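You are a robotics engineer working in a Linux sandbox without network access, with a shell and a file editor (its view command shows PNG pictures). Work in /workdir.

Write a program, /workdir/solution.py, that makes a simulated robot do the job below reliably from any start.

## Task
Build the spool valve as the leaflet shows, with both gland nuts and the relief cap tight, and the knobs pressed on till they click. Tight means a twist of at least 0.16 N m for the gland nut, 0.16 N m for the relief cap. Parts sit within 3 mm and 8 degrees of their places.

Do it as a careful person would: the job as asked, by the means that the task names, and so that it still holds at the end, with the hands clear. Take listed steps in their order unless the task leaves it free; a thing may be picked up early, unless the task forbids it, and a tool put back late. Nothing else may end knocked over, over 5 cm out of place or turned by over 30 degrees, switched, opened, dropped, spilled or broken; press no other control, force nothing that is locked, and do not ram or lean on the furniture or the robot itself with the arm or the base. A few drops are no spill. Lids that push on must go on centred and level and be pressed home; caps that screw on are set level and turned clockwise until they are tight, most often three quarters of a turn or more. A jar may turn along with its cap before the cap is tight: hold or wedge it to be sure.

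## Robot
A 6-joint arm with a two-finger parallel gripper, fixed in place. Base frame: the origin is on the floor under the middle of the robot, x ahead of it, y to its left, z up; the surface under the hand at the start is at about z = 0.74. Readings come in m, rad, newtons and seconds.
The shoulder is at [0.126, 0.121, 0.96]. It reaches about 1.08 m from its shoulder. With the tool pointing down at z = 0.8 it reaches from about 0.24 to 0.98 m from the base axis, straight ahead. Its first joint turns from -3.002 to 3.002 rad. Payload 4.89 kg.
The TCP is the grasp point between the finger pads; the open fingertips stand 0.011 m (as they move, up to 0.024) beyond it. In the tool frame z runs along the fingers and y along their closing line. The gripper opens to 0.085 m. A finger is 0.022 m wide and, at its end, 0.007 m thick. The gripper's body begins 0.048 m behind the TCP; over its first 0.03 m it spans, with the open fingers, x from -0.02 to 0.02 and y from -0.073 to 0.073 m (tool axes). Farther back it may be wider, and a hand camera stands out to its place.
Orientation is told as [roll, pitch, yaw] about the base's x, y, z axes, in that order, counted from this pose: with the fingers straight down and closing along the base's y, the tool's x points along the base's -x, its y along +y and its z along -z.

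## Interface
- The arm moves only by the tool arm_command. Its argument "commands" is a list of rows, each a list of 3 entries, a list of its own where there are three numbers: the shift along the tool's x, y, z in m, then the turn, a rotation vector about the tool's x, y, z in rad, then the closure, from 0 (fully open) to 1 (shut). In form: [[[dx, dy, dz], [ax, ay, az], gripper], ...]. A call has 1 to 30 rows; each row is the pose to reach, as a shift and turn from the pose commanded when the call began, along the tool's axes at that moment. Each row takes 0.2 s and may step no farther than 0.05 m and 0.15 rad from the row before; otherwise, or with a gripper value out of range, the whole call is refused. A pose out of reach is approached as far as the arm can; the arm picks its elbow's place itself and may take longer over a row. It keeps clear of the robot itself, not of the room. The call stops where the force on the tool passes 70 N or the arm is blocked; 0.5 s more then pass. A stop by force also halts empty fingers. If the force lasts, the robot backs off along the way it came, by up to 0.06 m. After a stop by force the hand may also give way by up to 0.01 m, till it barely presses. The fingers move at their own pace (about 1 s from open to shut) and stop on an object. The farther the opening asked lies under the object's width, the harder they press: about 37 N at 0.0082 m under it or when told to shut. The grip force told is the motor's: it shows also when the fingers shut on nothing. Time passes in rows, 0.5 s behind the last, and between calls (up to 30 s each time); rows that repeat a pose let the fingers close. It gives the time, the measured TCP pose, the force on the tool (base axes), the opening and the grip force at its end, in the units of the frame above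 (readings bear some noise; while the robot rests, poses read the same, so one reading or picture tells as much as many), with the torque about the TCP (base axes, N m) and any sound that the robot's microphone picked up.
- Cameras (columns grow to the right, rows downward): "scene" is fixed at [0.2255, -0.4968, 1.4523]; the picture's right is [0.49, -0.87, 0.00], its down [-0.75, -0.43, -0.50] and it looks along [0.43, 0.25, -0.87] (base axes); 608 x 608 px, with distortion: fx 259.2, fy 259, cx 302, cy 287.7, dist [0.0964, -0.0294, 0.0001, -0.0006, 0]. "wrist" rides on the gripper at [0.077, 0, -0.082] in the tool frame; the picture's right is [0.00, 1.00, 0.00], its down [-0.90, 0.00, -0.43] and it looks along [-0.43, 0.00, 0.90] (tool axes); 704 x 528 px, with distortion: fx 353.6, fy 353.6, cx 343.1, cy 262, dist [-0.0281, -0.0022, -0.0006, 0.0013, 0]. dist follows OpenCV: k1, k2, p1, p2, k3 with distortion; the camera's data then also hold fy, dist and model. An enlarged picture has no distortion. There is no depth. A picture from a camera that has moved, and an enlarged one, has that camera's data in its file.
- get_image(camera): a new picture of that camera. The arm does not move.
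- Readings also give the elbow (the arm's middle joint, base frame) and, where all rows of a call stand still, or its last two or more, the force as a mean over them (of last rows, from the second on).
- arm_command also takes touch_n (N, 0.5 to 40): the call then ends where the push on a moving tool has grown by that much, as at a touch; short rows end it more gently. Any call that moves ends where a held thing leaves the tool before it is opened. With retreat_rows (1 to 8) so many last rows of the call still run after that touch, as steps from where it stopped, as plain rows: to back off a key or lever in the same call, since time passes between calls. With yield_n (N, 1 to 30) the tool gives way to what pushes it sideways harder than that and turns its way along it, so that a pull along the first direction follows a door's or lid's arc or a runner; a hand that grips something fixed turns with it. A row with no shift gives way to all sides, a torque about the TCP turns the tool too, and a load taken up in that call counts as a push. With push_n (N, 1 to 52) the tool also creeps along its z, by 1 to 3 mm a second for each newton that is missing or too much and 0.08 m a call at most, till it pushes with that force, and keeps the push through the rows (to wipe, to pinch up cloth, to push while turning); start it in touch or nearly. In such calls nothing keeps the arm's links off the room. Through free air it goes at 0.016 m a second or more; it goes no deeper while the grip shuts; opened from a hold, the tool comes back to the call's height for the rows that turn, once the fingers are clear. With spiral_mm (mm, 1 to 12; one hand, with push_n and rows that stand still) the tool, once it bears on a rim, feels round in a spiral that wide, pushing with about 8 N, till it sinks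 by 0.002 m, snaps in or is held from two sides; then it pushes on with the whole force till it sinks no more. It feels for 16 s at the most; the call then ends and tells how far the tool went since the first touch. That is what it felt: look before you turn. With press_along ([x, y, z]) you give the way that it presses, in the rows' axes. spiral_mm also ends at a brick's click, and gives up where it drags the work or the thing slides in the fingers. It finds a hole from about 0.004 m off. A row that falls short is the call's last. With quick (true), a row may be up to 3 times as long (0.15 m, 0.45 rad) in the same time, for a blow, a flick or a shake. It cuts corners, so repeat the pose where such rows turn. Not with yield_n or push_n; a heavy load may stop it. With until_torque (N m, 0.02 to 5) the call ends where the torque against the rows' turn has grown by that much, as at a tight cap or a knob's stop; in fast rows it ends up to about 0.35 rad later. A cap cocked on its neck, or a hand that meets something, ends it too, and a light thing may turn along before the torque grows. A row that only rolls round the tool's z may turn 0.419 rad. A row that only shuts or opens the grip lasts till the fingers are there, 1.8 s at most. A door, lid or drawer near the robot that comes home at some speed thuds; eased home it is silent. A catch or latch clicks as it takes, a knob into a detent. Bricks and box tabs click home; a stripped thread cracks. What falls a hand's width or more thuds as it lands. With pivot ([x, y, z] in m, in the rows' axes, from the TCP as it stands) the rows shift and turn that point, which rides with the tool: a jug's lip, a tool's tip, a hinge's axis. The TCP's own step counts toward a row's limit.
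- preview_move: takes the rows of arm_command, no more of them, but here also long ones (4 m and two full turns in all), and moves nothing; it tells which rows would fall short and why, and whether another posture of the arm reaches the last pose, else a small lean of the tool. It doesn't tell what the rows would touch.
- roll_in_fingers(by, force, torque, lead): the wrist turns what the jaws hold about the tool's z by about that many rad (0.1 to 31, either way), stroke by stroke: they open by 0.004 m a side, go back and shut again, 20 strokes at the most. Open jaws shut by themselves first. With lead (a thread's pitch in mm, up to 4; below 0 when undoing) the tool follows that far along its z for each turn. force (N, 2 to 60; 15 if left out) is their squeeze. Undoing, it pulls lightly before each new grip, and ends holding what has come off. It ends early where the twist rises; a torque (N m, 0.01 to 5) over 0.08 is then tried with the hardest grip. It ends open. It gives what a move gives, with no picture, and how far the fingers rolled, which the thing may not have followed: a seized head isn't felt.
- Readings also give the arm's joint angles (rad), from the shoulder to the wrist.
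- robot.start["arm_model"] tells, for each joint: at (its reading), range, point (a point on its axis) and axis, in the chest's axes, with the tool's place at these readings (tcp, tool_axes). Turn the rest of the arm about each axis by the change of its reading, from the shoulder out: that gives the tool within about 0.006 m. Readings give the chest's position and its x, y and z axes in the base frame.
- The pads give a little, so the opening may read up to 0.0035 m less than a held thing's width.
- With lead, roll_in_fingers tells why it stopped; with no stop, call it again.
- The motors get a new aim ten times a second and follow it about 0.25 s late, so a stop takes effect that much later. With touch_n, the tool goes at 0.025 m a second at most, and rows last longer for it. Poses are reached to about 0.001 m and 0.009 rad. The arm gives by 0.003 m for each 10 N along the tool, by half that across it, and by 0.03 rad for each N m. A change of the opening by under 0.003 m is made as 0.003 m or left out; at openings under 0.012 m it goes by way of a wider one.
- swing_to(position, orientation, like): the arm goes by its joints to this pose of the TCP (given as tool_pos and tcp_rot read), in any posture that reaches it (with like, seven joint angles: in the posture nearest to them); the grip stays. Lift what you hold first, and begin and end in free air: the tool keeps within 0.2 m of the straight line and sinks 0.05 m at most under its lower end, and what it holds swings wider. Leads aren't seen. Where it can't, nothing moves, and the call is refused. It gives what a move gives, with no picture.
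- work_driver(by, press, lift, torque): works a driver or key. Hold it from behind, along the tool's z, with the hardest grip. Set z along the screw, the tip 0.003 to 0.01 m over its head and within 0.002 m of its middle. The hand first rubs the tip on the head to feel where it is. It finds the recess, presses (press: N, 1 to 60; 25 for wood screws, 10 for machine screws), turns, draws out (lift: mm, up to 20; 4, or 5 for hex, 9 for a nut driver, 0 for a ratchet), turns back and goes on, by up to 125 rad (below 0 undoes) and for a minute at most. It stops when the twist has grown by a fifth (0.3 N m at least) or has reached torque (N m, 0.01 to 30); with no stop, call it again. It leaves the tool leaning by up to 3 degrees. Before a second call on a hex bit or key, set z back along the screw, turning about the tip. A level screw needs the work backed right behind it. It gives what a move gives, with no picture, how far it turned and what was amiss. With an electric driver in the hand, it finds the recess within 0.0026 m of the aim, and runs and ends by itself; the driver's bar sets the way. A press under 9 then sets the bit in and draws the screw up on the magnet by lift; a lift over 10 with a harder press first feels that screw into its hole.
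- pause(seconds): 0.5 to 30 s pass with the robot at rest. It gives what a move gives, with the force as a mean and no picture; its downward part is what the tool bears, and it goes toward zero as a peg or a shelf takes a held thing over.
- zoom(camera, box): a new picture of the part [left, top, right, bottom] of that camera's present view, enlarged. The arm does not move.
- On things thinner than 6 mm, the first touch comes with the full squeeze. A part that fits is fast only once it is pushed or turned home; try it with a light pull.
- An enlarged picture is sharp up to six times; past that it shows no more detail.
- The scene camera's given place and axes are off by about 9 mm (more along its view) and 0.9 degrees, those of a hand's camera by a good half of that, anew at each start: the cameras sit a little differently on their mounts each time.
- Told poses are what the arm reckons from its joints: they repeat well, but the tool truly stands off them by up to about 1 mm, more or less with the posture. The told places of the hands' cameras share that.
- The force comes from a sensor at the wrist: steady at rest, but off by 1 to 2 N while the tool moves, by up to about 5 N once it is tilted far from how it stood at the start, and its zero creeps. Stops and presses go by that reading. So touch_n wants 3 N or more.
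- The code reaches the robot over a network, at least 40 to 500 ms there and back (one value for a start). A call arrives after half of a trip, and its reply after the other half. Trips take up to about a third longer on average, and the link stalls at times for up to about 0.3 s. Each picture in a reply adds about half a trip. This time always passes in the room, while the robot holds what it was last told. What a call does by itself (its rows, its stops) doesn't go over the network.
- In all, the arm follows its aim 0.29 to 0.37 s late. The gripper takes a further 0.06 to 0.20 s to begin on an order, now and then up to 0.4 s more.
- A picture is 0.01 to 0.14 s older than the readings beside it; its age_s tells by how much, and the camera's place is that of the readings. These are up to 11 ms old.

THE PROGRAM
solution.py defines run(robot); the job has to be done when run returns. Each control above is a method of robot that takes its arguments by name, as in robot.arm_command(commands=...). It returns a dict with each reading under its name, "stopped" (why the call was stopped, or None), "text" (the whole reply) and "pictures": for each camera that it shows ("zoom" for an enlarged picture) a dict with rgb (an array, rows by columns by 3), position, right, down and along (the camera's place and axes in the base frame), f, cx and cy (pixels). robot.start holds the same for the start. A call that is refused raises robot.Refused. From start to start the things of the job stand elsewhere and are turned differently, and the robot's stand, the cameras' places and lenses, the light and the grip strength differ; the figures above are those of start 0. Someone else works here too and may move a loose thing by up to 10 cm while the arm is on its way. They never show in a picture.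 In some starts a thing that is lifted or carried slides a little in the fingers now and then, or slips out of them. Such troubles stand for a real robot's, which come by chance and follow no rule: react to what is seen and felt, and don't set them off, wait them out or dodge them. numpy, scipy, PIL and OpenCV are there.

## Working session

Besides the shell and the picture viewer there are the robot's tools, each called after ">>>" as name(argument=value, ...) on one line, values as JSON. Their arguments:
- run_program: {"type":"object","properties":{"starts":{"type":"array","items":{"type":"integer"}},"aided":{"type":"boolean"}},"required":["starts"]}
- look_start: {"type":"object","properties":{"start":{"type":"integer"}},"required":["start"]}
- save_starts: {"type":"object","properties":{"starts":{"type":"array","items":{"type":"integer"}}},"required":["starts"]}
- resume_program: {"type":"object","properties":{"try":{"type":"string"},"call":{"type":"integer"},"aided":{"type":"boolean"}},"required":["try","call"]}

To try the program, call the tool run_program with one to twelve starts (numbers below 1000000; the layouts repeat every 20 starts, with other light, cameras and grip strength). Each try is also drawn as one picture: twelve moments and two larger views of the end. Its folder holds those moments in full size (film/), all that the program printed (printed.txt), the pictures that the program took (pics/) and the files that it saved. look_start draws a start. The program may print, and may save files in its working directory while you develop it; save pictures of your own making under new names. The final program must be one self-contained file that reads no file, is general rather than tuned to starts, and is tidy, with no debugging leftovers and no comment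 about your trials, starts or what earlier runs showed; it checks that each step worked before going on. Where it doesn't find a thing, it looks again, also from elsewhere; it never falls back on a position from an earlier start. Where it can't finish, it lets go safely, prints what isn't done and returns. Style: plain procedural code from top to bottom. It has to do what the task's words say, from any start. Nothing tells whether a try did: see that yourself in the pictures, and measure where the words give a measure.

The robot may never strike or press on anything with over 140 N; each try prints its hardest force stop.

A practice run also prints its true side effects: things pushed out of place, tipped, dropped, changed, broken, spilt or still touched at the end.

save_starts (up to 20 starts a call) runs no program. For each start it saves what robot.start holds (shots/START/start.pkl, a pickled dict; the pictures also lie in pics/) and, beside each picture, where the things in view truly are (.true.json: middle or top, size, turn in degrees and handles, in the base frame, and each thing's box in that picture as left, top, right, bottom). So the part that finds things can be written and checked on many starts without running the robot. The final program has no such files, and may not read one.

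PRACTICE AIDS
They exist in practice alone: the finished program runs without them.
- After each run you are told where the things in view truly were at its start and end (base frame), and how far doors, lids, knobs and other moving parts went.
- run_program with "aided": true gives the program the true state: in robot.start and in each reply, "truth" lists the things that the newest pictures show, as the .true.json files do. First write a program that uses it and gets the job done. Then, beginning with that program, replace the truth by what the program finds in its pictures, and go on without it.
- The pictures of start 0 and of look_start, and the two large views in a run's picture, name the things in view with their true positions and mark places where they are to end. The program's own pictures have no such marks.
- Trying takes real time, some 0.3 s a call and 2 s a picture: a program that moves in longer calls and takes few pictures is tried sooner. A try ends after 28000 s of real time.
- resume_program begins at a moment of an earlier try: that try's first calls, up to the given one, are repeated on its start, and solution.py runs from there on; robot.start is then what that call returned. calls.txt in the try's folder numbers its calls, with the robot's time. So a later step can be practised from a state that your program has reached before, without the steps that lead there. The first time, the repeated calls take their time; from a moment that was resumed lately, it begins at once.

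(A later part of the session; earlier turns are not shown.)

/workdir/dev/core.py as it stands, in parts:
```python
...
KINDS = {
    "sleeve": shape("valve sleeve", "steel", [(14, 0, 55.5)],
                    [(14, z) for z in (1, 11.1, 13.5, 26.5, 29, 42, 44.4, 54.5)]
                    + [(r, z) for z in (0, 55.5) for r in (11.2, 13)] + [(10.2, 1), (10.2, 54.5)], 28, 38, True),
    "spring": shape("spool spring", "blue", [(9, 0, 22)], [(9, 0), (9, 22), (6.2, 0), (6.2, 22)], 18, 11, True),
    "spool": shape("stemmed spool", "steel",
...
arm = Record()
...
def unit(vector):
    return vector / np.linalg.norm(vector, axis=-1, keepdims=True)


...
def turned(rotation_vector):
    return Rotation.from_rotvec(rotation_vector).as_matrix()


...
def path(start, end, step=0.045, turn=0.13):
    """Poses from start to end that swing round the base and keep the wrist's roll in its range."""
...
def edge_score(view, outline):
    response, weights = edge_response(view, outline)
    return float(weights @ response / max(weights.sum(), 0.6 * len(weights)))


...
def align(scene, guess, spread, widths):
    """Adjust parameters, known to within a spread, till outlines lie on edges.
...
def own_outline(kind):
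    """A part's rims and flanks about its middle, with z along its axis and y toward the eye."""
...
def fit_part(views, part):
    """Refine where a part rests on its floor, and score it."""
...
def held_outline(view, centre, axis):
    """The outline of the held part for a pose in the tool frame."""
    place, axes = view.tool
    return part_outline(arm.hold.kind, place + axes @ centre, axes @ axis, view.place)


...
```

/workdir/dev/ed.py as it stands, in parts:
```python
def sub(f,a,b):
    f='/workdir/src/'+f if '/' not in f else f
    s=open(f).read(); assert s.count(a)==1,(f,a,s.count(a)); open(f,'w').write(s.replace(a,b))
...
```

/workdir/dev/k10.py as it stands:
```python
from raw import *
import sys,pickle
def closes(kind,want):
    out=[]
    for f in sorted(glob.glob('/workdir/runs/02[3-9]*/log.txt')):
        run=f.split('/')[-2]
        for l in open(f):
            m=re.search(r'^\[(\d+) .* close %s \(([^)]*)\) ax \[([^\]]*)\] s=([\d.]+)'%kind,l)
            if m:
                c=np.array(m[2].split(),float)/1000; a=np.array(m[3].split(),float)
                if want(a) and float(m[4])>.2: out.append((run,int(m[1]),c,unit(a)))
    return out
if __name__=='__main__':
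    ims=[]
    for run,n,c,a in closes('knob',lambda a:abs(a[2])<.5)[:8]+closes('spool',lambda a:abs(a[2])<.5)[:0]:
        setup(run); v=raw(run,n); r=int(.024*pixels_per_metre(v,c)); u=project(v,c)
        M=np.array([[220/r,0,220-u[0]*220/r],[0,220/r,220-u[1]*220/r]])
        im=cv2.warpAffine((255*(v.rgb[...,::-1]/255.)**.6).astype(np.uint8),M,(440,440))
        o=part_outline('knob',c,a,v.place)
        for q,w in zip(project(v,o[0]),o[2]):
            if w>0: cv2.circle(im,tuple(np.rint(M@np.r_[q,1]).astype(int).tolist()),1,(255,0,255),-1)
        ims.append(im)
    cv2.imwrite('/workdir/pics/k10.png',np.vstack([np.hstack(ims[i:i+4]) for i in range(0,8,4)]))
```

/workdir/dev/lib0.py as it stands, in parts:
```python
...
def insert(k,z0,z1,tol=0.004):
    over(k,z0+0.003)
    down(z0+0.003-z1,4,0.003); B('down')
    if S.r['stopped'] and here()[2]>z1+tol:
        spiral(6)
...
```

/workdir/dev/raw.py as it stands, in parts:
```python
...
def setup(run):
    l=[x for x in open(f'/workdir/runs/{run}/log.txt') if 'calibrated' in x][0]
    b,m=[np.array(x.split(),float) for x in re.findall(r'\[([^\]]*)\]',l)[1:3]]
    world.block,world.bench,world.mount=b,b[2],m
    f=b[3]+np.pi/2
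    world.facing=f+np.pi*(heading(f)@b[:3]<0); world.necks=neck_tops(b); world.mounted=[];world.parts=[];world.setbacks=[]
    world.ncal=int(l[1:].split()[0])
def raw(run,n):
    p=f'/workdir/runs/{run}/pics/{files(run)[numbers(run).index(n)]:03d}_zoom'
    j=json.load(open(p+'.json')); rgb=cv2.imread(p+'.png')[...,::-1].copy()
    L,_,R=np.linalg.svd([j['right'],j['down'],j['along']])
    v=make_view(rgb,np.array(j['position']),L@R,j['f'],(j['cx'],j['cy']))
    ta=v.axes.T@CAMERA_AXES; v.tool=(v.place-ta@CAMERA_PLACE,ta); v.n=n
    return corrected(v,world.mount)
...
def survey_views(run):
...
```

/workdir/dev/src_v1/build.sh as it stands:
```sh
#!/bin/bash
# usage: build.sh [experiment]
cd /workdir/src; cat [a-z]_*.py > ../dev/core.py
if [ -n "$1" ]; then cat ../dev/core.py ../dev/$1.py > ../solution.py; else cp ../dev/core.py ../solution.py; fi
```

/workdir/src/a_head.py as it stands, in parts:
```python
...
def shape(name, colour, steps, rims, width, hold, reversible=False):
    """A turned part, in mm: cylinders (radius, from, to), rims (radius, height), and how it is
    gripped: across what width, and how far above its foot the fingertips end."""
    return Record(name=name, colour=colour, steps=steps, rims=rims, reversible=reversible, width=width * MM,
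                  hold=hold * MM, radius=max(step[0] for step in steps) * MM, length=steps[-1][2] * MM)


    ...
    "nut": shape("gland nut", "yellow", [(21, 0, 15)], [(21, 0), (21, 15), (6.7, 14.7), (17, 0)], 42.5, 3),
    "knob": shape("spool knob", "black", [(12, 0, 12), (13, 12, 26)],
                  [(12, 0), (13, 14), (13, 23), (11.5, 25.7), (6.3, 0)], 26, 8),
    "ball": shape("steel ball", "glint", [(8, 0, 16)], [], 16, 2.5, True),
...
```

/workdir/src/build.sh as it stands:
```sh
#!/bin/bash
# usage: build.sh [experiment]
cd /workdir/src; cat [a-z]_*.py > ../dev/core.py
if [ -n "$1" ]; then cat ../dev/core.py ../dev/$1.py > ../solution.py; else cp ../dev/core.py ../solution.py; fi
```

```bash
cd /workdir && src/build.sh dbg && cd dev && cat > k11.py <<'EOF'
from raw import *
import core,sys
from k10 import closes
import re
def allcloses(kind):
    out=[]
    for f in sorted(glob.glob('/workdir/runs/02[1-9]*/log.txt')):
        run=f.split('/')[-2]
        for l in open(f):
            m=re.search(r'^\[(\d+) .* close %s \(([^)]*)\) ax \[([^\]]*)\] s=([\d.]+)'%kind,l)
            if m:
                c=np.array(m[2].split(),float)/1000; a=np.array(m[3].split(),float)
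                out.append((run,int(m[1]),c,unit(a),float(m[4]),l.split('true[')[-1].strip()[-60:]))
    return out
C=allcloses('knob')
C=[c for c in C if '023' in c[0]]+[c for c in C if '023' not in c[0]][::4]
sets={'old':[(12,0),(13,14),(13,23),(11.5,25.7),(6.3,0)],
 'A':[(12,0.5),(12,12),(13,21),(11.5,24.3),(6.3,0)],
 'B':[(12,0.3),(13,13),(13,22),(11.5,25),(6.3,0)],
 'C':[(12,0.3),(12,12),(11.5,25),(6.3,0)],
 'D':[(12,0.3),(13,22),(11.5,25),(6.3,0)],
 'E':[(12,0.3),(11.5,25.3),(6.3,0)],
}
last=None
for run,n,c,a,s,t in C:
    if run!=last:
        setup(run); survey_views(run); last=run
    v=raw(run,n)
    row=[]
    for k,r in sets.items():
        KINDS['knob'].rims=r; own_outline.cache_clear()
        f=fit_part([v],Record(kind='knob',centre=c,axis=a))
        g=fit_part([v],Record(kind='knob',centre=c,axis=-a))
        row.append('%s %.2f/%.2f'%(k,f.score,g.score))
    print(run,n,np.round(a,1),'%.2f'%s,' '.join(row),t[-28:])
EOF
python k11.py
```

```text
023_start42 65 [0. 0. 1.] 0.63 old 0.63/0.44 A 0.59/0.49 B 0.60/0.48 C 0.64/0.48 D 0.62/0.45 E 0.64/0.45 7 0.3 0.4) tilt 0 yaw 119.0]
023_start42 87 [0. 0. 1.] 0.65 old 0.65/0.47 A 0.61/0.49 B 0.63/0.49 C 0.68/0.44 D 0.65/0.46 E 0.68/0.43 .7 0.3 0.4) tilt 0 yaw -1.0]
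023_start42 188 [0. 0. 1.] 0.65 old 0.65/0.43 A 0.63/0.47 B 0.63/0.49 C 0.66/0.45 D 0.65/0.44 E 0.66/0.42 .2 1.0 0.4) tilt 0 yaw 75.0]
023_start42 210 [ 0.  0. -1.] 0.74 old 0.74/0.67 A 0.76/0.56 B 0.72/0.68 C 0.83/0.69 D 0.74/0.68 E 0.83/0.69  0.3 0.4) tilt 180 yaw 67.0]
023_start42 223 [0.9 0.4 0. ] 0.33 old 0.33/0.28 A 0.53/0.17 B 0.40/0.20 C 0.46/0.15 D 0.44/0.22 E 0.51/0.28  0.2 0.4) tilt 86 yaw 114.0]
023_start42 235 [0. 0. 1.] 0.63 old 0.63/0.42 A 0.60/0.48 B 0.60/0.46 C 0.65/0.44 D 0.63/0.45 E 0.65/0.43 3 0.3 0.4) tilt 0 yaw 140.0]
023_start42 401 [0. 0. 1.] 0.63 old 0.63/0.43 A 0.60/0.47 B 0.60/0.48 C 0.65/0.42 D 0.63/0.44 E 0.65/0.36 4 0.7 0.4) tilt 0 yaw 146.0]
023_start42 420 [ 0.  0. -1.] 0.75 old 0.75/0.68 A 0.78/0.70 B 0.74/0.69 C 0.85/0.68 D 0.76/0.69 E 0.85/0.69 .8 0.4) tilt 180 yaw -171.0]
023_start42 433 [0.9 0.3 0. ] 0.32 old 0.33/0.26 A 0.54/0.08 B 0.40/0.15 C 0.46/0.15 D 0.44/0.20 E 0.50/0.17  0.9 0.4) tilt 86 yaw -55.0]
023_start42 445 [ 0. -0.  1.] 0.62 old 0.62/0.43 A 0.60/0.47 B 0.59/0.47 C 0.64/0.42 D 0.63/0.45 E 0.65/0.40 0.7 0.5 0.4) tilt 0 yaw 7.0]
023_start42 636 [0.1 1.  0. ] 0.26 old 0.27/0.24 A 0.23/0.22 B 0.25/0.24 C 0.23/0.24 D 0.27/0.30 E 0.23/0.26  -36.7 8.4) tilt 0 yaw 13.0]
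023_start42 650 [0. 0. 1.] 0.63 old 0.63/0.46 A 0.59/0.51 B 0.60/0.51 C 0.65/0.48 D 0.62/0.47 E 0.65/0.44 .5 1.1 0.4) tilt 0 yaw 13.0]
023_start42 668 [0.1 1.  0. ] 0.37 old 0.36/0.32 A 0.51/0.20 B 0.43/0.26 C 0.48/0.30 D 0.48/0.23 E 0.56/0.33 -0.2 0.4) tilt 86 yaw 174.0]
023_start42 680 [0. 0. 1.] 0.63 old 0.63/0.43 A 0.60/0.48 B 0.61/0.47 C 0.67/0.45 D 0.64/0.45 E 0.67/0.42 8 0.2 0.4) tilt 0 yaw 119.0]
023_start46 65 [0. 0. 1.] 0.65 old 0.65/0.44 A 0.60/0.51 B 0.62/0.49 C 0.69/0.44 D 0.66/0.49 E 0.69/0.42  -0.2 0.4) tilt 0 yaw 104.0]
023_start46 87 [ 0.  0. -1.] 0.64 old 0.64/0.60 A 0.67/0.58 B 0.63/0.59 C 0.69/0.57 D 0.64/0.60 E 0.69/0.58 .7 0.4) tilt 180 yaw -145.0]
023_start46 100 [1.  0.1 0. ] 0.31 old 0.31/0.28 A 0.51/0.08 B 0.43/0.25 C 0.46/0.19 D 0.47/0.27 E 0.48/0.15 -0.6 0.4) tilt 86 yaw 104.0]
023_start46 112 [ 0. -0.  1.] 0.65 old 0.65/0.42 A 0.62/0.50 B 0.63/0.48 C 0.69/0.47 D 0.67/0.47 E 0.69/0.43  -0.9 0.4) tilt 0 yaw 133.0]
023_start46 189 [0. 0. 1.] 0.66 old 0.66/0.42 A 0.65/0.47 B 0.63/0.46 C 0.68/0.42 D 0.67/0.44 E 0.68/0.38  -1.1 0.4) tilt 0 yaw 139.0]
023_start46 212 [0.4 0.9 0. ] 0.39 old 0.40/0.34 A 0.51/0.25 B 0.45/0.29 C 0.48/0.30 D 0.47/0.33 E 0.52/0.30 -0.2 0.4) tilt 86 yaw 136.0]
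023_start46 215 [0.3 0.9 0. ] 0.36 old 0.37/0.31 A 0.47/0.21 B 0.44/0.20 C 0.46/0.31 D 0.48/0.23 E 0.50/0.36  0.0 0.4) tilt 86 yaw 136.0]
023_start46 227 [0. 0. 1.] 0.65 old 0.65/0.44 A 0.61/0.48 B 0.63/0.48 C 0.69/0.47 D 0.67/0.46 E 0.69/0.45  -0.5 0.4) tilt 0 yaw -44.0]
023_start46 333 [0. 0. 1.] 0.64 old 0.64/0.44 A 0.61/0.45 B 0.63/0.48 C 0.68/0.46 D 0.66/0.44 E 0.68/0.44  -0.7 0.4) tilt 0 yaw -26.0]
023_start46 356 [ 0.  0. -1.] 0.65 old 0.65/0.60 A 0.68/0.59 B 0.65/0.60 C 0.67/0.56 D 0.66/0.59 E 0.65/0.57 .3 0.4) tilt 180 yaw -159.0]
023_start46 369 [0.6 0.8 0. ] 0.33 old 0.33/0.30 A 0.41/0.08 B 0.41/0.08 C 0.46/0.18 D 0.45/0.09 E 0.51/0.17 -0.6 0.4) tilt 86 yaw -38.0]
023_start46 381 [0. 0. 1.] 0.65 old 0.65/0.42 A 0.60/0.46 B 0.62/0.47 C 0.69/0.39 D 0.66/0.46 E 0.69/0.36 -0.9 0.4) tilt 0 yaw -170.0]
023_start46 534 [0. 0. 1.] 0.64 old 0.64/0.43 A 0.60/0.49 B 0.61/0.48 C 0.68/0.44 D 0.65/0.46 E 0.68/0.42 -0.4 0.4) tilt 0 yaw -159.0]
023_start46 551 [0. 0. 1.] 0.65 old 0.65/0.45 A 0.61/0.49 B 0.63/0.49 C 0.70/0.42 D 0.67/0.47 E 0.70/0.41 3 -0.0 0.4) tilt 0 yaw 66.0]
023_start58 64 [0. 0. 1.] 0.60 old 0.61/0.45 A 0.60/0.49 B 0.59/0.50 C 0.66/0.46 D 0.64/0.49 E 0.66/0.43  -0.4 1.3) tilt 0 yaw -70.0]
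023_start58 86 [0. 0. 1.] 0.51 old 0.51/0.38 A 0.48/0.39 B 0.49/0.41 C 0.52/0.36 D 0.52/0.38 E 0.51/0.33  -0.1 1.3) tilt 0 yaw -24.0]
023_start58 160 [0. 0. 1.] 0.58 old 0.58/0.41 A 0.56/0.46 B 0.57/0.45 C 0.61/0.46 D 0.60/0.44 E 0.61/0.43  -0.7 1.3) tilt 0 yaw -14.0]
023_start58 176 [0. 0. 1.] 0.36 old 0.35/0.32 A 0.32/0.31 B 0.32/0.34 C 0.38/0.25 D 0.35/0.32 E 0.38/0.24 7 -0.7) tilt 143 yaw -126.0]
023_start58 320 [ 0.  0. -1.] 0.60 old 0.60/0.54 A 0.59/0.50 B 0.57/0.54 C 0.61/0.54 D 0.57/0.55 E 0.61/0.54 .4 1.3) tilt 180 yaw -137.0]
023_start58 333 [ 0.5 -0.8  0. ] 0.37 old 0.37/0.28 A 0.49/0.18 B 0.41/0.18 C 0.42/0.19 D 0.44/0.17 E 0.47/0.32 0.8 1.3) tilt 86 yaw -150.0]
023_start58 345 [ 0. -0.  1.] 0.56 old 0.56/0.41 A 0.53/0.46 B 0.57/0.45 C 0.64/0.43 D 0.61/0.43 E 0.64/0.41 6 0.2 1.3) tilt 0 yaw 169.0]
023_start58 363 [0. 0. 1.] 0.60 old 0.60/0.38 A 0.60/0.48 B 0.58/0.44 C 0.63/0.47 D 0.62/0.44 E 0.63/0.44  -0.0 1.3) tilt 0 yaw -96.0]
023_start58 573 [0. 0. 1.] 0.58 old 0.58/0.43 A 0.56/0.49 B 0.57/0.46 C 0.62/0.47 D 0.61/0.46 E 0.63/0.45  73.2 1.3) tilt 0 yaw -96.0]
023_start58 685 [-0.7 -0.7  0. ] 0.29 old 0.31/0.22 A 0.28/0.21 B 0.29/0.19 C 0.24/0.20 D 0.30/0.22 E 0.28/0.20 232.0 9.3) tilt 0 yaw -96.0]
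023_start58 699 [-0.7 -0.7  0. ] 0.23 old 0.25/0.20 A 0.27/0.23 B 0.27/0.20 C 0.23/0.24 D 0.27/0.26 E 0.23/0.23 231.3 9.3) tilt 0 yaw -96.0]
023_start58 713 [0. 0. 1.] 0.33 old 0.33/0.29 A 0.27/0.28 B 0.30/0.32 C 0.33/0.32 D 0.32/0.30 E 0.35/0.33 217.3 1.3) tilt 0 yaw -96.0]
023_start58 715 [ 0.  0. -1.] 0.32 old 0.31/0.24 A 0.29/0.28 B 0.30/0.27 C 0.36/0.23 D 0.29/0.24 E 0.36/0.24 216.5 1.3) tilt 0 yaw -96.0]
023_start58 717 [-0.6  0.8  0. ] 0.34 old 0.33/0.22 A 0.40/0.26 B 0.37/0.24 C 0.39/0.28 D 0.39/0.21 E 0.36/0.28 216.0 1.3) tilt 0 yaw -96.0]
023_start58 731 [ 0.6 -0.8  0. ] 0.29 old 0.30/0.22 A 0.33/0.27 B 0.32/0.22 C 0.30/0.26 D 0.36/0.23 E 0.32/0.25 216.2 1.3) tilt 0 yaw -96.0]
023_start58 836 [0.6 0.8 0. ] 0.29 old 0.27/0.28 A 0.26/0.27 B 0.32/0.30 C 0.27/0.29 D 0.36/0.34 E 0.27/0.29 406.0 9.3) tilt 0 yaw -96.0]
023_start58 851 [0.8 0.6 0. ] 0.41 old 0.38/0.34 A 0.47/0.28 B 0.45/0.33 C 0.46/0.35 D 0.49/0.32 E 0.50/0.39 216.7 1.3) tilt 0 yaw -96.0]
023_start58 863 [-0.6  0.8  0. ] 0.41 old 0.38/0.32 A 0.51/0.24 B 0.44/0.28 C 0.46/0.21 D 0.49/0.23 E 0.50/0.33 298.9 1.3) tilt 0 yaw -96.0]
023_start58 916 [0. 0. 1.] 0.30 old 0.26/0.30 A 0.29/0.29 B 0.28/0.30 C 0.26/0.29 D 0.28/0.27 E 0.25/0.31 299.0 1.3) tilt 0 yaw -96.0]
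023_start58 930 [-0.5  0.8  0. ] 0.41 old 0.42/0.37 A 0.53/0.29 B 0.46/0.33 C 0.51/0.27 D 0.49/0.37 E 0.54/0.31 299.8 1.3) tilt 0 yaw -96.0]
023_start58 932 [-0.6  0.8  0. ] 0.39 old 0.39/0.36 A 0.53/0.43 B 0.44/0.40 C 0.45/0.40 D 0.43/0.42 E 0.44/0.38 298.5 1.3) tilt 0 yaw -96.0]
023_start58 945 [0. 0. 1.] 0.58 old 0.58/0.42 A 0.56/0.46 B 0.56/0.46 C 0.62/0.45 D 0.61/0.45 E 0.63/0.43 358.4 1.3) tilt 0 yaw -96.0]
021_start0 425 [0. 0. 1.] 0.64 old 0.64/0.47 A 0.60/0.50 B 0.63/0.50 C 0.69/0.46 D 0.66/0.48 E 0.69/0.44 -1.3 -0.0) tilt 0 yaw 175.0]
021_start12 384 [0. 0. 1.] 0.65 old 0.65/0.43 A 0.64/0.53 B 0.62/0.49 C 0.65/0.49 D 0.65/0.50 E 0.65/0.44 2 1.2 0.1) tilt 0 yaw 102.0]
021_start4 388 [0. 0. 1.] 0.58 old 0.58/0.43 A 0.61/0.50 B 0.61/0.47 C 0.63/0.45 D 0.63/0.48 E 0.63/0.43  0.4 0.8) tilt 0 yaw -179.0]
021_start8 387 [0. 0. 1.] 0.68 old 0.68/0.45 A 0.64/0.51 B 0.65/0.50 C 0.70/0.45 D 0.68/0.48 E 0.70/0.44  -0.0 0.9) tilt 0 yaw -22.0]
021_start9 392 [0. 0. 1.] 0.60 old 0.60/0.42 A 0.56/0.46 B 0.58/0.46 C 0.64/0.42 D 0.62/0.43 E 0.65/0.39  -0.1 0.9) tilt 0 yaw 173.0]
022_start15 365 [0. 0. 1.] 0.66 old 0.66/0.45 A 0.60/0.49 B 0.63/0.48 C 0.70/0.45 D 0.66/0.47 E 0.70/0.43 2 0.5 1.0) tilt 0 yaw 108.0]
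022_start17 369 [0. 0. 1.] 0.67 old 0.67/0.48 A 0.62/0.55 B 0.65/0.52 C 0.69/0.49 D 0.67/0.53 E 0.70/0.47  -0.3 0.6) tilt 0 yaw -81.0]
022_start18 378 [0. 0. 1.] 0.60 old 0.60/0.41 A 0.59/0.48 B 0.60/0.47 C 0.63/0.45 D 0.62/0.47 E 0.64/0.41 2 0.1 0.1) tilt 0 yaw -95.0]
022_start21 443 [0. 0. 1.] 0.62 old 0.62/0.45 A 0.57/0.49 B 0.61/0.49 C 0.67/0.42 D 0.64/0.47 E 0.68/0.42 3 -0.6 1.0) tilt 0 yaw 16.0]
022_start27 368 [0. 0. 1.] 0.63 old 0.63/0.42 A 0.59/0.47 B 0.61/0.48 C 0.66/0.46 D 0.64/0.43 E 0.66/0.40 4 0.1 0.5) tilt 0 yaw -28.0]
```

```bash
cd /workdir/dev && cat > k12.py <<'EOF'
from raw import *
import re
sets={'old':[(12,0),(13,14),(13,23),(11.5,25.7),(6.3,0)],
 'C':[(12,0.3),(12,12),(11.5,25),(6.3,0)],
 'E':[(12,0.3),(11.5,25.3),(6.3,0)],
}
n=0
for f in sorted(glob.glob('/workdir/runs/02[1-2]*/log.txt')):
    run=f.split('/')[-2]; setup(run)
    for l in open(f):
        m=re.search(r'^\[(\d+) .* (note|check) knob \(([^)]*)\) lean ([-\d.]+) d \(([^)]*)\).*s=([\d.]+)',l)
        if not m: continue
        n+=1
        if n%3: continue
        c=np.array(m[3].split(),float)/1000; lean=float(m[4]); a=np.array([-np.sin(lean),0,-np.cos(lean)])
        v=raw(run,int(m[1])); arm.hold=Record(kind='knob'); row=[]
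        for k,r in sets.items():
            KINDS['knob'].rims=r; own_outline.cache_clear()
            pose=lambda x:(c+x[:3],turned([0,x[3],0])@a)
            x=align(lambda x:[(v,held_outline(v,*pose(x)))],np.zeros(4),(.002,.002,.002,.05),np.geomspace(1.5e-3,.25e-3,9))
            row.append('%s %.2f %s'%(k,edge_score(v,held_outline(v,*pose(x))),np.round(x*1000,1)))
        print(run,m[1],m[2],m[6],' '.join(row))
EOF
python k12.py
```

```text
021_start0 456 note 0.50 old 0.50 [ -1.3   0.1   2.4 -28.3] C 0.38 [-0.7  0.   1.2 -7.7] E 0.49 [ -0.9   0.    1.7 -12.2]
021_start10 440 check 0.50 old 0.50 [ -1.6   0.1   2.7 -35.5] C 0.41 [ -1.1   0.1   1.5 -16.7] E 0.53 [ -1.3   0.1   2.  -20.9]
021_start12 388 note 0.50 old 0.50 [ -2.1  -0.2   1.7 -34.5] C 0.41 [ -1.4  -0.2   0.4 -13. ] E 0.52 [ -1.7  -0.2   1.  -17.7]
021_start12 420 check 0.54 old 0.51 [ -2.   -0.2   2.6 -32.3] C 0.46 [ -1.3  -0.2   1.3 -12. ] E 0.58 [ -1.6  -0.2   1.8 -16.6]
021_start13 377 note 0.51 old 0.51 [ -1.5   0.1   2.5 -25.3] C 0.41 [-0.8  0.2  1.2 -3.6] E 0.53 [-1.1  0.2  1.8 -8.4]
021_start4 395 check 0.57 old 0.57 [ -2.    0.1   2.4 -36.9] C 0.49 [ -1.2   0.1   1.1 -16. ] E 0.63 [ -1.5   0.1   1.6 -20.5]
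021_start6 381 note 0.53 old 0.53 [ -1.5  -0.2   1.9 -28.1] C 0.40 [-0.9 -0.2  0.7 -5.8] E 0.52 [ -1.2  -0.2   1.2 -10.3]
021_start6 412 check 0.56 old 0.56 [ -1.8  -0.3   2.6 -26.2] C 0.46 [-1.2 -0.2  1.4 -5.3] E 0.60 [-1.4 -0.2  1.9 -9.9]
021_start8 425 note 0.52 old 0.52 [ -1.5   0.    2.9 -27.5] C 0.40 [-0.9  0.1  1.7 -2.9] E 0.51 [-1.1  0.   2.2 -8. ]
021_start9 375 check 0.52 old 0.52 [ -1.6   0.1   3.2 -25. ] C 0.42 [-1.   0.1  2.  -5.6] E 0.54 [-1.2  0.1  2.5 -9.9]
022_start14 419 note 0.54 old 0.54 [ -1.7  -0.    2.1 -30.8] C 0.44 [ -1.   -0.1   0.9 -10. ] E 0.58 [ -1.3  -0.1   1.4 -14.4]
022_start14 449 check 0.57 old 0.57 [ -1.9   0.    3.  -31.4] C 0.49 [ -1.2  -0.    1.8 -10.8] E 0.64 [ -1.5  -0.    2.3 -15.3]
022_start15 369 note 0.50 old 0.50 [ -1.4   0.2   2.7 -30.6] C 0.42 [-0.7  0.1  1.3 -8.9] E 0.54 [ -0.9   0.1   1.8 -13.6]
022_start16 386 check 0.51 old 0.51 [ -1.8  -0.3   3.1 -27.6] C 0.42 [-1.3 -0.3  1.9 -8.5] E 0.54 [ -1.5  -0.3   2.4 -12.7]
022_start17 373 note 0.50 old 0.50 [ -1.9   0.4   2.3 -23.7] C 0.41 [-1.3  0.4  1.1 -2.6] E 0.52 [-1.5  0.4  1.6 -7. ]
022_start17 405 check 0.57 old 0.57 [ -1.7   0.4   2.  -20.5] C 0.47 [-1.1  0.4  0.8  0. ] E 0.61 [-1.3  0.4  1.3 -4.4]
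022_start18 382 note 0.54 old 0.54 [ -2.4   0.4   3.6 -26.2] C 0.53 [-1.9  0.4  2.6 -1.3] E 0.68 [-2.2  0.4  3.1 -6.4]
022_start19 366 check 0.51 old 0.51 [ -1.9  -0.1   3.  -26.9] C 0.44 [-1.3 -0.   1.8 -8.1] E 0.57 [ -1.6  -0.    2.3 -12.5]
022_start21 422 note 0.50 old 0.50 [ -1.4   0.    3.3 -33. ] C 0.39 [-0.8  0.1  2.  -9.5] E 0.51 [ -1.    0.1   2.5 -14.2]
022_start21 451 check 0.55 old 0.54 [ -2.8   0.    3.4 -32. ] C 0.46 [ -2.2   0.1   2.2 -11.3] E 0.60 [ -2.4   0.1   2.7 -15.9]
022_start23 395 note 0.50 old 0.50 [ -0.9   0.1   1.6 -20.2] C 0.38 [-0.4  0.1  0.5 -0.5] E 0.50 [-0.6  0.1  1.  -4.8]
022_start27 347 check 0.52 old 0.51 [ -1.1   0.2   2.7 -29.8] C 0.41 [ -0.6   0.2   1.5 -10. ] E 0.53 [ -0.8   0.2   2.  -14.2]
022_start31 354 note 0.55 old 0.55 [ -1.9   0.1   2.7 -26.1] C 0.44 [-1.3  0.   1.5 -4.9] E 0.57 [-1.5  0.   2.  -9.4]
022_start31 386 check 0.57 old 0.57 [ -1.7   0.1   2.2 -31.4] C 0.48 [ -1.2   0.1   1.1 -10. ] E 0.62 [ -1.4   0.1   1.6 -14.6]
```

```bash
cd /workdir && python - <<'EOF'
import sys; sys.path.insert(0,'dev')
from ed import *
sub('/workdir/src/a_head.py','''    "knob": shape("spool knob", "black", [(12, 0, 12), (13, 12, 26)],
                  [(12, 0), (13, 14), (13, 23), (11.5, 25.7), (6.3, 0)], 26, 8),''','''    "knob": shape("spool knob", "black", [(12, 0, 12), (13, 12, 26)], [(12, 0.3), (11.5, 25.3), (6.3, 0)], 26, 8),''')
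EOF
cat dev/ed.py; grep -n '"knob": shape' src/a_head.py
python - <<'EOF'
import glob,re,collections,numpy as np
S=collections.defaultdict(list)
for f in sorted(glob.glob('/workdir/runs/02[1-3]*/log.txt')):
    run=f.split('/')[-2]
    for l in open(f):
        m=re.search(r'^\[(\d+) \d+\] +(close|note|check) ([a-z ]+?) \(.* s=([-\d.]+).*tilt (\d+)',l)
        if m:
            t=int(m[5]); S[(m[3],m[2],'ok' if t<4 else 'inv' if t>176 else 'lie' if 80<t<100 else 'prop')].append(float(m[4]))
for k in sorted(S):
    v=np.sort(S[k]); print(k,len(v),np.round(v[:6],2),'med',np.median(v))
EOF
```

```text
def sub(f,a,b):
    f='/workdir/src/'+f if '/' not in f else f
    s=open(f).read(); assert s.count(a)==1,(f,a,s.count(a)); open(f,'w').write(s.replace(a,b))
def between(f,a,b,new):
    f='/workdir/src/'+f if '/' not in f else f
    s=open(f).read(); i=s.index(a); j=s.index(b,i) if b else len(s); open(f,'w').write(s[:i]+new+s[j:])
76:    "knob": shape("spool knob", "black", [(12, 0, 12), (13, 12, 26)], [(12, 0.3), (11.5, 25.3), (6.3, 0)], 26, 8),
('ball', 'check', 'ok') 13 [0.47 0.48 0.48 0.48 0.49 0.49] med 0.5
('ball', 'check', 'prop') 5 [0.45 0.46 0.5  0.5  0.52] med 0.5
('ball', 'close', 'ok') 18 [0.42 0.45 0.48 0.48 0.49 0.5 ] med 0.51
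('ball', 'note', 'ok') 14 [0.42 0.45 0.45 0.46 0.47 0.47] med 0.475
('ball', 'note', 'prop') 4 [0.44 0.45 0.46 0.48] med 0.455
('cap', 'check', 'ok') 18 [0.55 0.55 0.55 0.56 0.57 0.57] med 0.58
('cap', 'close', 'inv') 7 [0.55 0.65 0.7  0.72 0.73 0.75] med 0.72
('cap', 'close', 'lie') 9 [0.53 0.61 0.65 0.66 0.66 0.68] med 0.66
('cap', 'close', 'ok') 53 [0.02 0.54 0.58 0.58 0.6  0.61] med 0.65
('cap', 'note', 'ok') 43 [0.53 0.53 0.53 0.54 0.54 0.54] med 0.57
('knob', 'check', 'ok') 36 [0.49 0.49 0.49 0.5  0.5  0.51] med 0.54
('knob', 'close', 'inv') 5 [0.6  0.64 0.65 0.74 0.75] med 0.65
('knob', 'close', 'lie') 8 [0.31 0.32 0.33 0.33 0.36 0.37] med 0.345
('knob', 'close', 'ok') 75 [0.02 0.02 0.23 0.26 0.29 0.29] med 0.63
('knob', 'close', 'prop') 1 [0.36] med 0.36
('knob', 'note', 'ok') 59 [0.41 0.43 0.44 0.45 0.45 0.46] med 0.5
('knob', 'note', 'prop') 1 [0.32] med 0.32
('nut', 'check', 'ok') 36 [0.64 0.65 0.65 0.65 0.65 0.66] med 0.68
('nut', 'close', 'inv') 2 [0.59 0.67] med 0.63
('nut', 'close', 'lie') 2 [0.66 0.66] med 0.66
('nut', 'close', 'ok') 63 [0.53 0.58 0.59 0.59 0.59 0.59] med 0.64
('nut', 'close', 'prop') 21 [0.15 0.22 0.24 0.27 0.33 0.34] med 0.42
('nut', 'note', 'ok') 55 [0.61 0.62 0.63 0.63 0.64 0.64] med 0.67
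('nut', 'note', 'prop') 2 [0.49 0.57] med 0.53
('plunger', 'check', 'ok') 18 [0.68 0.69 0.69 0.69 0.7  0.7 ] med 0.715
('plunger', 'close', 'ok') 36 [0.52 0.54 0.55 0.55 0.55 0.57] med 0.68
('plunger', 'note', 'ok') 25 [0.07 0.65 0.66 0.67 0.67 0.68] med 0.7
('relief spring', 'check', 'inv') 1 [0.74] med 0.74
('relief spring', 'check', 'ok') 17 [0.59 0.7  0.7  0.71 0.71 0.71] med 0.73
('relief spring', 'close', 'inv') 1 [0.82] med 0.82
('relief spring', 'close', 'lie') 5 [0.6  0.6  0.66 0.7  0.83] med 0.66
('relief spring', 'close', 'ok') 18 [0.7  0.77 0.77 0.77 0.78 0.79] med 0.8
('relief spring', 'note', 'inv') 1 [0.75] med 0.75
('relief spring', 'note', 'ok') 17 [0.58 0.66 0.71 0.71 0.71 0.72] med 0.73
('sleeve', 'check', 'inv') 2 [0.64 0.64] med 0.64
('sleeve', 'check', 'ok') 34 [0.6  0.6  0.6  0.6  0.61 0.61] med 0.625
('sleeve', 'close', 'inv') 2 [0.68 0.7 ] med 0.69
('sleeve', 'close', 'lie') 7 [0.59 0.62 0.64 0.67 0.68 0.68] med 0.67
('sleeve', 'close', 'ok') 38 [0.59 0.6  0.61 0.61 0.63 0.63] med 0.67
('sleeve', 'note', 'inv') 2 [0.62 0.63] med 0.625
('sleeve', 'note', 'ok') 37 [0.56 0.56 0.56 0.56 0.57 0.57] med 0.59
('spool', 'check', 'ok') 36 [0.62 0.62 0.62 0.62 0.64 0.64] med 0.67
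('spool', 'close', 'lie') 12 [0.2  0.33 0.39 0.4  0.42 0.43] med 0.435
('spool', 'close', 'ok') 56 [0.18 0.19 0.44 0.48 0.52 0.53] med 0.61
('spool', 'note', 'ok') 51 [0.56 0.56 0.6  0.6  0.6  0.6 ] med 0.64
('spring', 'check', 'inv') 5 [0.74 0.74 0.75 0.75 0.76] med 0.75
('spring', 'check', 'ok') 31 [0.73 0.73 0.73 0.73 0.73 0.74] med 0.75
('spring', 'close', 'inv') 4 [0.73 0.73 0.74 0.78] med 0.735
('spring', 'close', 'lie') 7 [0.56 0.57 0.59 0.61 0.66 0.66] med 0.61
('spring', 'close', 'ok') 38 [0.02 0.69 0.69 0.69 0.7  0.7 ] med 0.73
('spring', 'note', 'inv') 4 [0.69 0.7  0.74 0.74] med 0.72
('spring', 'note', 'ok') 33 [0.63 0.68 0.7  0.7  0.7  0.71] med 0.72
```

```bash
cd /workdir && grep -nE "(close|note|check) nut" runs/023_*/log.txt | grep -vE "tilt (0|1|2|3|180|179|89|90) " | sed -E 's/ +/ /g' | cut -c1-190; cat dev/mk.sh; ls dev
```

```text
runs/023_start42/log.txt:67:[176 353] close nut (759.5 67.9 747.9) ax [0. 0. 1.] s=0.50 rival 0.43 moved (5.1 -0.3 0.0) true[gland nut err (4.5 -0.1 -6.1) tilt 19 yaw -114.0]
runs/023_start42/log.txt:69:[180 353] note nut (0.0 0.0 17.9) lean -0.000 d (0.0 0.0 0.0) 0.000 seen-off (1.6 -0.6 -2.9) s=0.57 true[gland nut err (3.8 1.3 -5.5) tilt 19 yaw -114.0]
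runs/023_start42/log.txt:249:[522 1122] close nut (585.8 199.9 747.9) ax [ 0. 0. -1.] s=0.33 rival 0.30 moved (-0.8 2.1 0.0) true[gland nut err (0.8 2.9 -12.1) tilt 46 yaw 175.0]
runs/023_start42/log.txt:257:[537 1193] close nut (578.3 240.4 747.9) ax [0. 0. 1.] s=0.56 rival 0.53 moved (-7.5 -10.2 -13.5) !! TURNED true[gland nut err (0.3 -1.6 -10.1) tilt 145 yaw 142.
runs/023_start42/log.txt:259:[539 1193] close nut (583.5 242.6 747.9) ax [ 0. 0. -1.] s=0.34 rival 0.30 moved (5.2 2.2 0.0) !! TURNED true[gland nut err (5.5 0.6 -10.1) tilt 145 yaw 142.0]
runs/023_start42/log.txt:261:[541 1193] close nut (577.7 240.3 747.9) ax [0. 0. 1.] s=0.51 rival 0.40 moved (-5.8 -2.3 0.0) !! TURNED true[gland nut err (-0.3 -1.7 -10.1) tilt 145 yaw 142.0]
runs/023_start42/log.txt:268:[554 1193] close nut (579.2 239.7 747.9) ax [0. 0. 1.] s=0.41 rival 0.45 moved (-0.1 -2.3 0.0) true[gland nut err (1.2 -2.3 -10.1) tilt 145 yaw 142.0]
runs/023_start42/log.txt:270:[558 1193] note nut (0.0 0.0 17.9) lean -0.000 d (0.0 0.0 0.0) 0.000 seen-off (-2.1 0.5 -0.2) s=0.49 true[gland nut err (0.4 -2.3 -9.5) tilt 146 yaw 143.0]
runs/023_start46/log.txt:308:[633 1535] close nut (545.3 -546.1 747.9) ax [0. 0. 1.] s=0.15 rival 0.15 moved (-0.9 -5.2 0.0) true[gland nut err (-1.7 -5.1 -11.1) tilt 43 yaw 20.0]
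runs/023_start46/log.txt:314:[647 1535] close nut (548.2 -534.8 747.9) ax [0. 0. 1.] s=0.22 rival 0.21 moved (1.1 6.6 0.0) true[gland nut err (1.2 6.2 -11.1) tilt 43 yaw 20.0]
runs/023_start46/log.txt:320:[661 1535] close nut (541.4 -544.0 747.9) ax [0. 0. 1.] s=0.46 rival 0.38 moved (-5.4 -2.7 0.0) true[gland nut err (-5.6 -3.0 -11.1) tilt 43 yaw 20.0]
runs/023_start46/log.txt:322:[663 1535] close nut (549.7 -545.7 747.9) ax [ 0. 0. -1.] s=0.40 rival 0.24 moved (8.4 -1.8 0.0) !! TURNED true[gland nut err (2.7 -4.7 -11.1) tilt 43 yaw 20.0]
runs/023_start46/log.txt:324:[665 1535] close nut (549.7 -538.7 761.4) ax [-0.93 -0.37 0. ] s=0.45 rival 0.38 moved (0.0 7.0 13.5) !! TURNED true[gland nut err (2.7 2.3 2.4) tilt 43 yaw 20.0
runs/023_start46/log.txt:331:[679 1535] close nut (541.2 -544.2 747.9) ax [0. 0. 1.] s=0.46 rival 0.38 moved (-5.7 -3.1 0.0) true[gland nut err (-5.8 -3.2 -11.1) tilt 43 yaw 20.0]
runs/023_start46/log.txt:333:[681 1535] close nut (549.9 -545.6 747.9) ax [0. 0. 1.] s=0.46 rival 0.40 moved (8.7 -1.3 0.0) true[gland nut err (2.9 -4.6 -11.1) tilt 43 yaw 20.0]
runs/023_start46/log.txt:335:[683 1535] close nut (541.1 -543.7 747.9) ax [0. 0. 1.] s=0.42 rival 0.35 moved (-8.8 1.9 0.0) true[gland nut err (-5.9 -2.7 -11.1) tilt 43 yaw 20.0]
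runs/023_start46/log.txt:342:[697 1535] close nut (549.4 -546.1 747.9) ax [0. 0. 1.] s=0.46 rival 0.39 moved (2.5 -5.1 0.0) true[gland nut err (2.4 -5.1 -11.1) tilt 43 yaw 20.0]
runs/023_start46/log.txt:344:[700 1535] close nut (549.8 -536.5 747.9) ax [0. 0. 1.] s=0.24 rival 0.25 moved (0.4 9.6 0.0) true[gland nut err (2.8 4.5 -11.1) tilt 43 yaw 20.0]
runs/023_start46/log.txt:350:[714 1535] close nut (549.4 -546.4 747.9) ax [0. 0. 1.] s=0.46 rival 0.39 moved (2.6 -5.1 0.0) true[gland nut err (2.4 -5.4 -11.1) tilt 43 yaw 20.0]
runs/023_start46/log.txt:352:[716 1535] close nut (546.3 -542.0 747.9) ax [0. 0. 1.] s=0.40 rival 0.37 moved (-3.1 4.4 0.0) true[gland nut err (-0.7 -1.0 -11.1) tilt 43 yaw 20.0]
runs/023_start46/log.txt:354:[718 1535] close nut (549.6 -545.9 747.9) ax [0. 0. 1.] s=0.48 rival 0.41 moved (3.4 -3.9 0.0) true[gland nut err (2.6 -4.9 -11.1) tilt 43 yaw 20.0]
runs/023_start46/log.txt:361:[733 1535] close nut (544.3 -535.1 747.9) ax [0. 0. 1.] s=0.27 rival 0.24 moved (-2.3 5.3 0.0) true[gland nut err (-2.7 5.9 -11.1) tilt 43 yaw 20.0]
runs/023_start46/log.txt:367:[747 1535] close nut (547.5 -540.2 747.9) ax [0. 0. 1.] s=0.36 rival 0.33 moved (0.6 1.0 0.0) true[gland nut err (0.5 0.8 -11.1) tilt 43 yaw 20.0]
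#!/bin/bash
cd /workdir/dev; cat dbg.py $1_tail.py > _exp.py; ../src/build.sh _exp
_exp.py
cal0.pkl
cal1.pkl
core.py
dat.py
dbg.py
e1.py
e10.py
e11.py
e12.py
e2.py
e3.py
e4.py
e5.py
e6.py
e7.py
e8.py
e9.py
ed.py
ev.sh
f1.py
f2.py
g1.py
g2.py
g3.py
g4.py
g5.py
h1.py
h2.py
h3.py
h4.py
h5.py
h6.py
h7.py
h8.py
k1.py
k10.py
k11.py
k12.py
k2.py
k3.py
k4.py
k5.py
k6.py
k7.py
k8.py
k9.py
lg.sh
lib0.py
m2.py
mk.sh
mont.py
raw.py
sh.sh
slides.py
src_v1
tumble_tail.py
```

```bash
cd /workdir && grep -hE -B3 -A12 "SEARCH near" runs/021_start{0,6,8}/log.txt | sed -E 's/ +/ /g' | cut -c1-150 | grep -vE "parts \(cpu" | head -70
```

```text
[115 228] close spring (980.1 -288.7 751.0) ax [0. 0. 1.] s=0.74 rival 0.50 moved (-0.6 0.5 0.0) true[spool spring err (-0.9 -0.7 -0.0) tilt 0 yaw -18
[115 228] grasp cost 1.85 tilt 0.0 lean 0.35 yaw -0.53 width 18 open 32 space 94.1 cpu 0.2
[120 246] !! MISSED
[120 246] SEARCH near (980.1 -288.7 751.0)
[126 246] !! NOT PICKED F [-0.7 -0.2 0.5] T 0.05 gap 85.2
[126 246] pick spring (1057.8 -245.5 751.0) ax [0. 0. 1.] s=0.72
[126 246] grasp cost 2.50 tilt 0.0 lean 0.70 yaw -0.27 width 18 open 32 space 51.0 cpu 0.1
[128 246] close spring (1055.6 -244.1 751.0) ax [0. 0. 1.] s=0.70 rival 0.43 moved (-2.2 1.4 0.0) true[spool spring err (-2.4 -0.1 -0.0) tilt 0 yaw 18
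[128 246] grasp cost 2.20 tilt 0.0 lean 0.70 yaw -0.27 width 18 open 32 space 50.8 cpu 0.1
[134 284] touch (24.0) F [-1.4 -0.5 1.2] T 0.12 gap 17.6 z 35.1
[137 288] put spring (824.6 -146.0 751.0) ax [-0. 0. 1.] s=0.70
[137 288] pick spring (824.6 -146.0 751.0) ax [-0. 0. 1.] s=0.70
[137 288] grasp cost 0.30 tilt 0.0 lean -0.00 yaw -0.27 width 18 open 32 space 30.9 cpu 0.7
[139 288] close spring (825.9 -146.6 751.0) ax [0. 0. 1.] s=0.73 rival 0.33 moved (1.3 -0.6 0.0) true[spool spring err (-1.1 -0.6 -0.0) tilt 0 yaw -17
[139 288] grasp cost 0.00 tilt 0.0 lean -0.00 yaw -0.27 width 18 open 32 space 31.7 cpu 0.7
--
[199 398] !! STOP stopped in row 6: the held thing left the tool; the commanded pose is now the measured one [0.46, -0.611, 0.9242] [-0.5, -0.3, 0.4]
[199 398] !! HEARD thud
[199 398] enter -> !! NO F [-0.5 -0.3 0.4] T 0.00 gap 33.2 foot 158.6
[202 404] SEARCH near (460.2 -611.8 923.9)
[208 404] pick nut (369.4 -610.2 747.5) ax [ 0. 0. -1.] s=0.69
[208 404] grasp cost 0.33 tilt 1.6 lean -0.80 yaw -1.31 width 42 open 56 space 39.3 cpu 1.0
[210 404] close nut (369.1 -610.4 747.5) ax [ 0. 0. -1.] s=0.67 rival 0.64 moved (-0.3 -0.3 0.0) true[gland nut err (-0.9 -0.4 0.5) tilt 180 yaw -68.0
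[210 404] grasp cost 0.03 tilt 1.6 lean -0.80 yaw -1.31 width 42 open 56 space 39.5 cpu 1.0
[217 440] touch (24.0) F [-0.1 -1.3 0.9] T 0.11 gap 41.6 z 32.1
[220 444] put nut (427.2 -483.9 761.0) ax [ 0.6 -0.8 0. ] s=0.70
[220 444] pick nut (427.2 -483.9 761.0) ax [ 0.6 -0.8 0. ] s=0.70
[220 444] grasp cost 0.98 tilt 0.0 lean -0.95 yaw -0.92 width 42 open 56 space 59.7 cpu 0.2
[223 444] close nut (432.0 -482.9 761.0) ax [ 0.61 -0.79 0. ] s=0.66 rival 0.56 moved (4.8 1.0 0.0) true[gland nut err (0.0 -0.9 -0.0) tilt 90 yaw 37.
[223 444] grasp cost 0.68 tilt 0.0 lean -0.95 yaw -0.91 width 42 open 56 space 64.5 cpu 0.2
[230 468] touch (24.0) F [-0.9 -0.8 0.7] T 0.12 gap 41.6 z 27.5
--
[235 472] grasp cost 0.00 tilt 0.0 lean -0.00 yaw -1.05 width 42 open 56 space 36.4 cpu 0.7
[239 472] note nut (0.0 0.0 17.9) lean -0.000 d (0.0 0.0 0.0) 0.000 seen-off (-1.2 0.1 2.6) s=0.66 true[gland nut err (-0.6 -0.2 -0.5) tilt 0 yaw 110.
[240 483] !! STOP stopped in row 3: the held thing left the tool; the commanded pose is now the measured one [0.456, -0.4561, 0.8162] [-0.4, -0.4, -0.
[243 489] SEARCH near (456.2 -456.7 815.9)
[249 489] pick nut (454.7 -457.1 747.5) ax [0. 0. 1.] s=0.72
[249 489] grasp cost 0.01 tilt 0.0 lean -0.00 yaw -0.79 width 42 open 56 space 38.7 cpu 0.7
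[251 489] close nut (454.3 -456.6 747.5) ax [0. 0. 1.] s=0.63 rival 0.46 moved (-0.4 0.6 0.0) true[gland nut err (-0.7 -0.6 0.5) tilt 0 yaw 111.0]
[251 489] grasp cost 0.01 tilt 0.0 lean -0.00 yaw -0.79 width 42 open 56 space 38.6 cpu 0.8
[255 489] note nut (0.0 0.0 17.9) lean -0.000 d (0.0 0.0 0.0) 0.000 seen-off (-1.7 0.1 2.9) s=0.67 true[gland nut err (-1.0 -0.0 -0.2) tilt 0 yaw 112.
[259 489] check nut (-0.1 0.0 20.6) lean -0.018 d (-0.1 0.0 2.7) -0.018 seen-off (-1.8 0.1 2.9) s=0.67 true[gland nut err (-0.3 -0.1 -0.8) tilt 0 yaw 
[261 525] touch (57.7) F [0.2 0.1 0.6] T -0.01 gap 41.6 z 101.6
[261 525] enter -> True F [0.2 0.1 0.6] T -0.01 gap 41.6 foot 73.5
[331 657] screw -> True F [ 0.3 -0.3 -0.1] T -0.02 gap 54.4
[335 666] touch (61.5) F [ 0. -0.3 1.5] T 0.01 gap 20.4 z 108.2
[335 666] feel nut 69.2 home 70.5
--
[120 289] !! STOP stopped in row 6: the held thing left the tool; the commanded pose is now the measured one [0.48, -0.2711, 0.8754] [0.6, -0.9, 0.3]
[120 289] !! HEARD thud
[120 289] put !! NOT PUT
[123 295] SEARCH near (479.9 -270.2 875.1)
[135 295] pick spring (737.0 -412.3 751.0) ax [0. 0. 1.] s=0.64
[135 295] grasp cost 0.08 tilt 0.0 lean -0.00 yaw -2.35 width 18 open 32 space 76.5 cpu 0.7
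[137 295] close spring (737.8 -412.5 751.0) ax [0. 0. 1.] s=0.75 rival 0.30 moved (0.8 -0.2 0.0) true[spool spring err (-0.2 1.5 0.0) tilt 0 yaw 47.0]
[137 295] grasp cost 0.08 tilt 0.0 lean -0.00 yaw -2.35 width 18 open 32 space 76.0 cpu 0.7
[141 295] note spring (0.0 0.0 24.4) lean -0.000 d (0.0 0.0 0.0) 0.000 seen-off (-0.3 -0.2 1.5) s=0.75 true[spool spring err (-0.6 1.3 0.5) tilt 0 yaw
[144 295] check spring (0.1 0.0 24.4) lean 0.011 d (0.1 0.0 -0.0) 0.011 seen-off (-0.2 -0.2 1.5) s=0.77 true[spool spring err (-0.5 1.2 0.9) tilt 0 ya
[146 349] enter -> True F [ 0.6 0. -0.2] T 0.00 gap 18.4 foot 67.7
[150 349] bore spring True
[150 349] MOUNT spring 1
[150 349] pick spring (484.4 -277.4 751.0) ax [0. 0. 1.] s=0.75
[150 349] grasp cost 0.07 tilt 0.0 lean -0.00 yaw -2.35 width 18 open 32 space 42.7 cpu 0.7
--
[77 185] grasp cost 0.00 tilt 0.0 lean -0.00 yaw -0.26 width 28 open 42 space 55.8 cpu 0.7
[81 185] note sleeve (0.0 0.0 34.1) lean -0.000 d (0.0 0.0 0.0) 0.000 seen-off (-0.0 0.0 0.7) s=0.62 true[valve sleeve err (-0.5 -0.3 0.8) tilt 0 yaw 
[82 199] !! STOP stopped in row 3: the held thing left the tool; the commanded pose is now the measured one [0.5449, 0.0113, 0.8533] [0.3, -0.2, -0.5]
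[85 205] SEARCH near (544.1 10.3 852.9)
[96 205] pick sleeve (565.2 60.4 754.9) ax [0.4 0.92 0. ] s=0.60
[96 205] grasp cost 0.36 tilt 0.0 lean -0.95 yaw -1.98 width 28 open 42 space 13.3 cpu 0.3
```

```bash
cd /workdir && python - <<'EOF'
import glob,re,collections,numpy as np
S=collections.defaultdict(list)
for f in sorted(glob.glob('/workdir/runs/02[1-3]*/log.txt')):
    for l in open(f):
        m=re.search(r'close (nut|cap|knob) \(.*ax \[([^\]]*)\] s=([-\d.]+) rival ([\d.]+).*tilt (\d+)',l)
        if m and float(m[3])>.45:
            t=int(m[5]); a=np.array(m[2].split(),float)
            S[(m[1],'ok' if t<4 else 'inv' if t>176 else 'lie' if 80<t<100 else 'prop',round(a[2]))].append(float(m[3])-float(m[4]))
for k in sorted(S):
    v=np.sort(S[k]); print(k,len(v),np.round(v[:8],2),'med',np.round(np.median(v),2))
EOF
cat dev/tumble_tail.py
```

```text
('cap', 'inv', -1) 7 [0.07 0.16 0.16 0.18 0.24 0.24 0.25] med 0.18
('cap', 'lie', 0) 9 [0.06 0.11 0.13 0.14 0.14 0.14 0.15 0.15] med 0.14
('cap', 'ok', -1) 3 [0.11 0.26 0.3 ] med 0.26
('cap', 'ok', 0) 3 [-0.01  0.06  0.07] med 0.06
('cap', 'ok', 1) 46 [0.07 0.07 0.08 0.08 0.08 0.08 0.09 0.09] med 0.12
('knob', 'inv', -1) 5 [0.04 0.05 0.07 0.07 0.27] med 0.07
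('knob', 'ok', 1) 60 [0.13 0.15 0.17 0.17 0.17 0.17 0.18 0.18] med 0.21
('nut', 'inv', -1) 2 [0.03 0.07] med 0.05
('nut', 'lie', 0) 2 [0.1  0.11] med 0.1
('nut', 'ok', -1) 1 [0.08] med 0.08
('nut', 'ok', 0) 2 [0.06 0.15] med 0.1
('nut', 'ok', 1) 60 [0.08 0.14 0.14 0.15 0.15 0.15 0.15 0.15] med 0.17
('nut', 'prop', 1) 9 [0.03 0.06 0.07 0.07 0.07 0.07 0.08 0.08] med 0.07


# ================================================================ practice only: stage awkward poses
_rng = np.random.default_rng(0)
_KINDS = ["knob", "cap", "nut", "knob", "cap", "spool", "knob", "cap", "nut", "plunger", "knob", "cap", "nut", "spool"]


def _get_ready(kind, most=14):
    for n in range(most):
        if arm.hold is None:
            known = [p for p in world.parts if p.kind == kind and p.score > 0.3]
            near = [p for p in known if p.placed or flat_distance(p.centre, _D.where) < 0.15] if _D.where is not None else []
            pick_up(min(near, key=lambda p: flat_distance(p.centre, _D.where) - p.placed) if near and n < 8 else next_part(kind, 1))
        elif not still_held():
            where = arm.place
            let_go()
            search_near(where)
        elif arm.hold.kind != kind or not fit_to_mount(arm.hold):
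            put_down()
        else:
            return n
    return None


def _tumble():
    for _ in range(200):
        point = bench_point(_rng.uniform(-0.3, 0.3), _rng.uniform(-0.13, 0.13)) + _rng.uniform(0.05, 0.11) * UP
        axes = attitude(world.facing + _rng.uniform(-2, 2), _rng.uniform(-1.25, -0.6))
        place = point - axes @ arm.hold.centre
        spheres = np.vstack([hand_spheres(0.06, 0.06), held_spheres(arm.hold)])
        if distances(world.floors[1:2], point)[0].min() > 0.015 and room(place, axes, spheres, fixed_solids() + loose_solids()) > 0.012 and travel(place, axes):
            break
    set_gap(arm.hold.width + 0.016)
    arm.hold = None
    arm.robot.pause(seconds=2)
    _D.where = point
    _log("TUMBLED at", _mm(point))
    search_near(point)


def mount(step):
    global _rng
    _rng = np.random.default_rng(int(abs(world.mount[0]) * 1e7))
    for kind in _KINDS:
        _D.where = None
        _log("TRIAL", kind)
        try:
            if _get_ready(kind) is None:
                _log("!! RESULT not had")
                continue
            _tumble()
            _log("true:", [(t["name"], t["centre"], t["tilt"]) for t in _D.truth if t["name"] == KINDS[kind].name])
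            c0 = _D.calls
            n = _get_ready(kind)
            _log("RESULT", kind, "rounds", n, "calls", _D.calls - c0, _near_truth(arm.place - 0.05 * UP, KINDS[kind].name))
            if arm.hold:
                put_down()
        except Stuck as e:
            _log("!! RESULT stuck", e)
            if arm.hold:
                let_go()
    raise Stuck("practice over")
```

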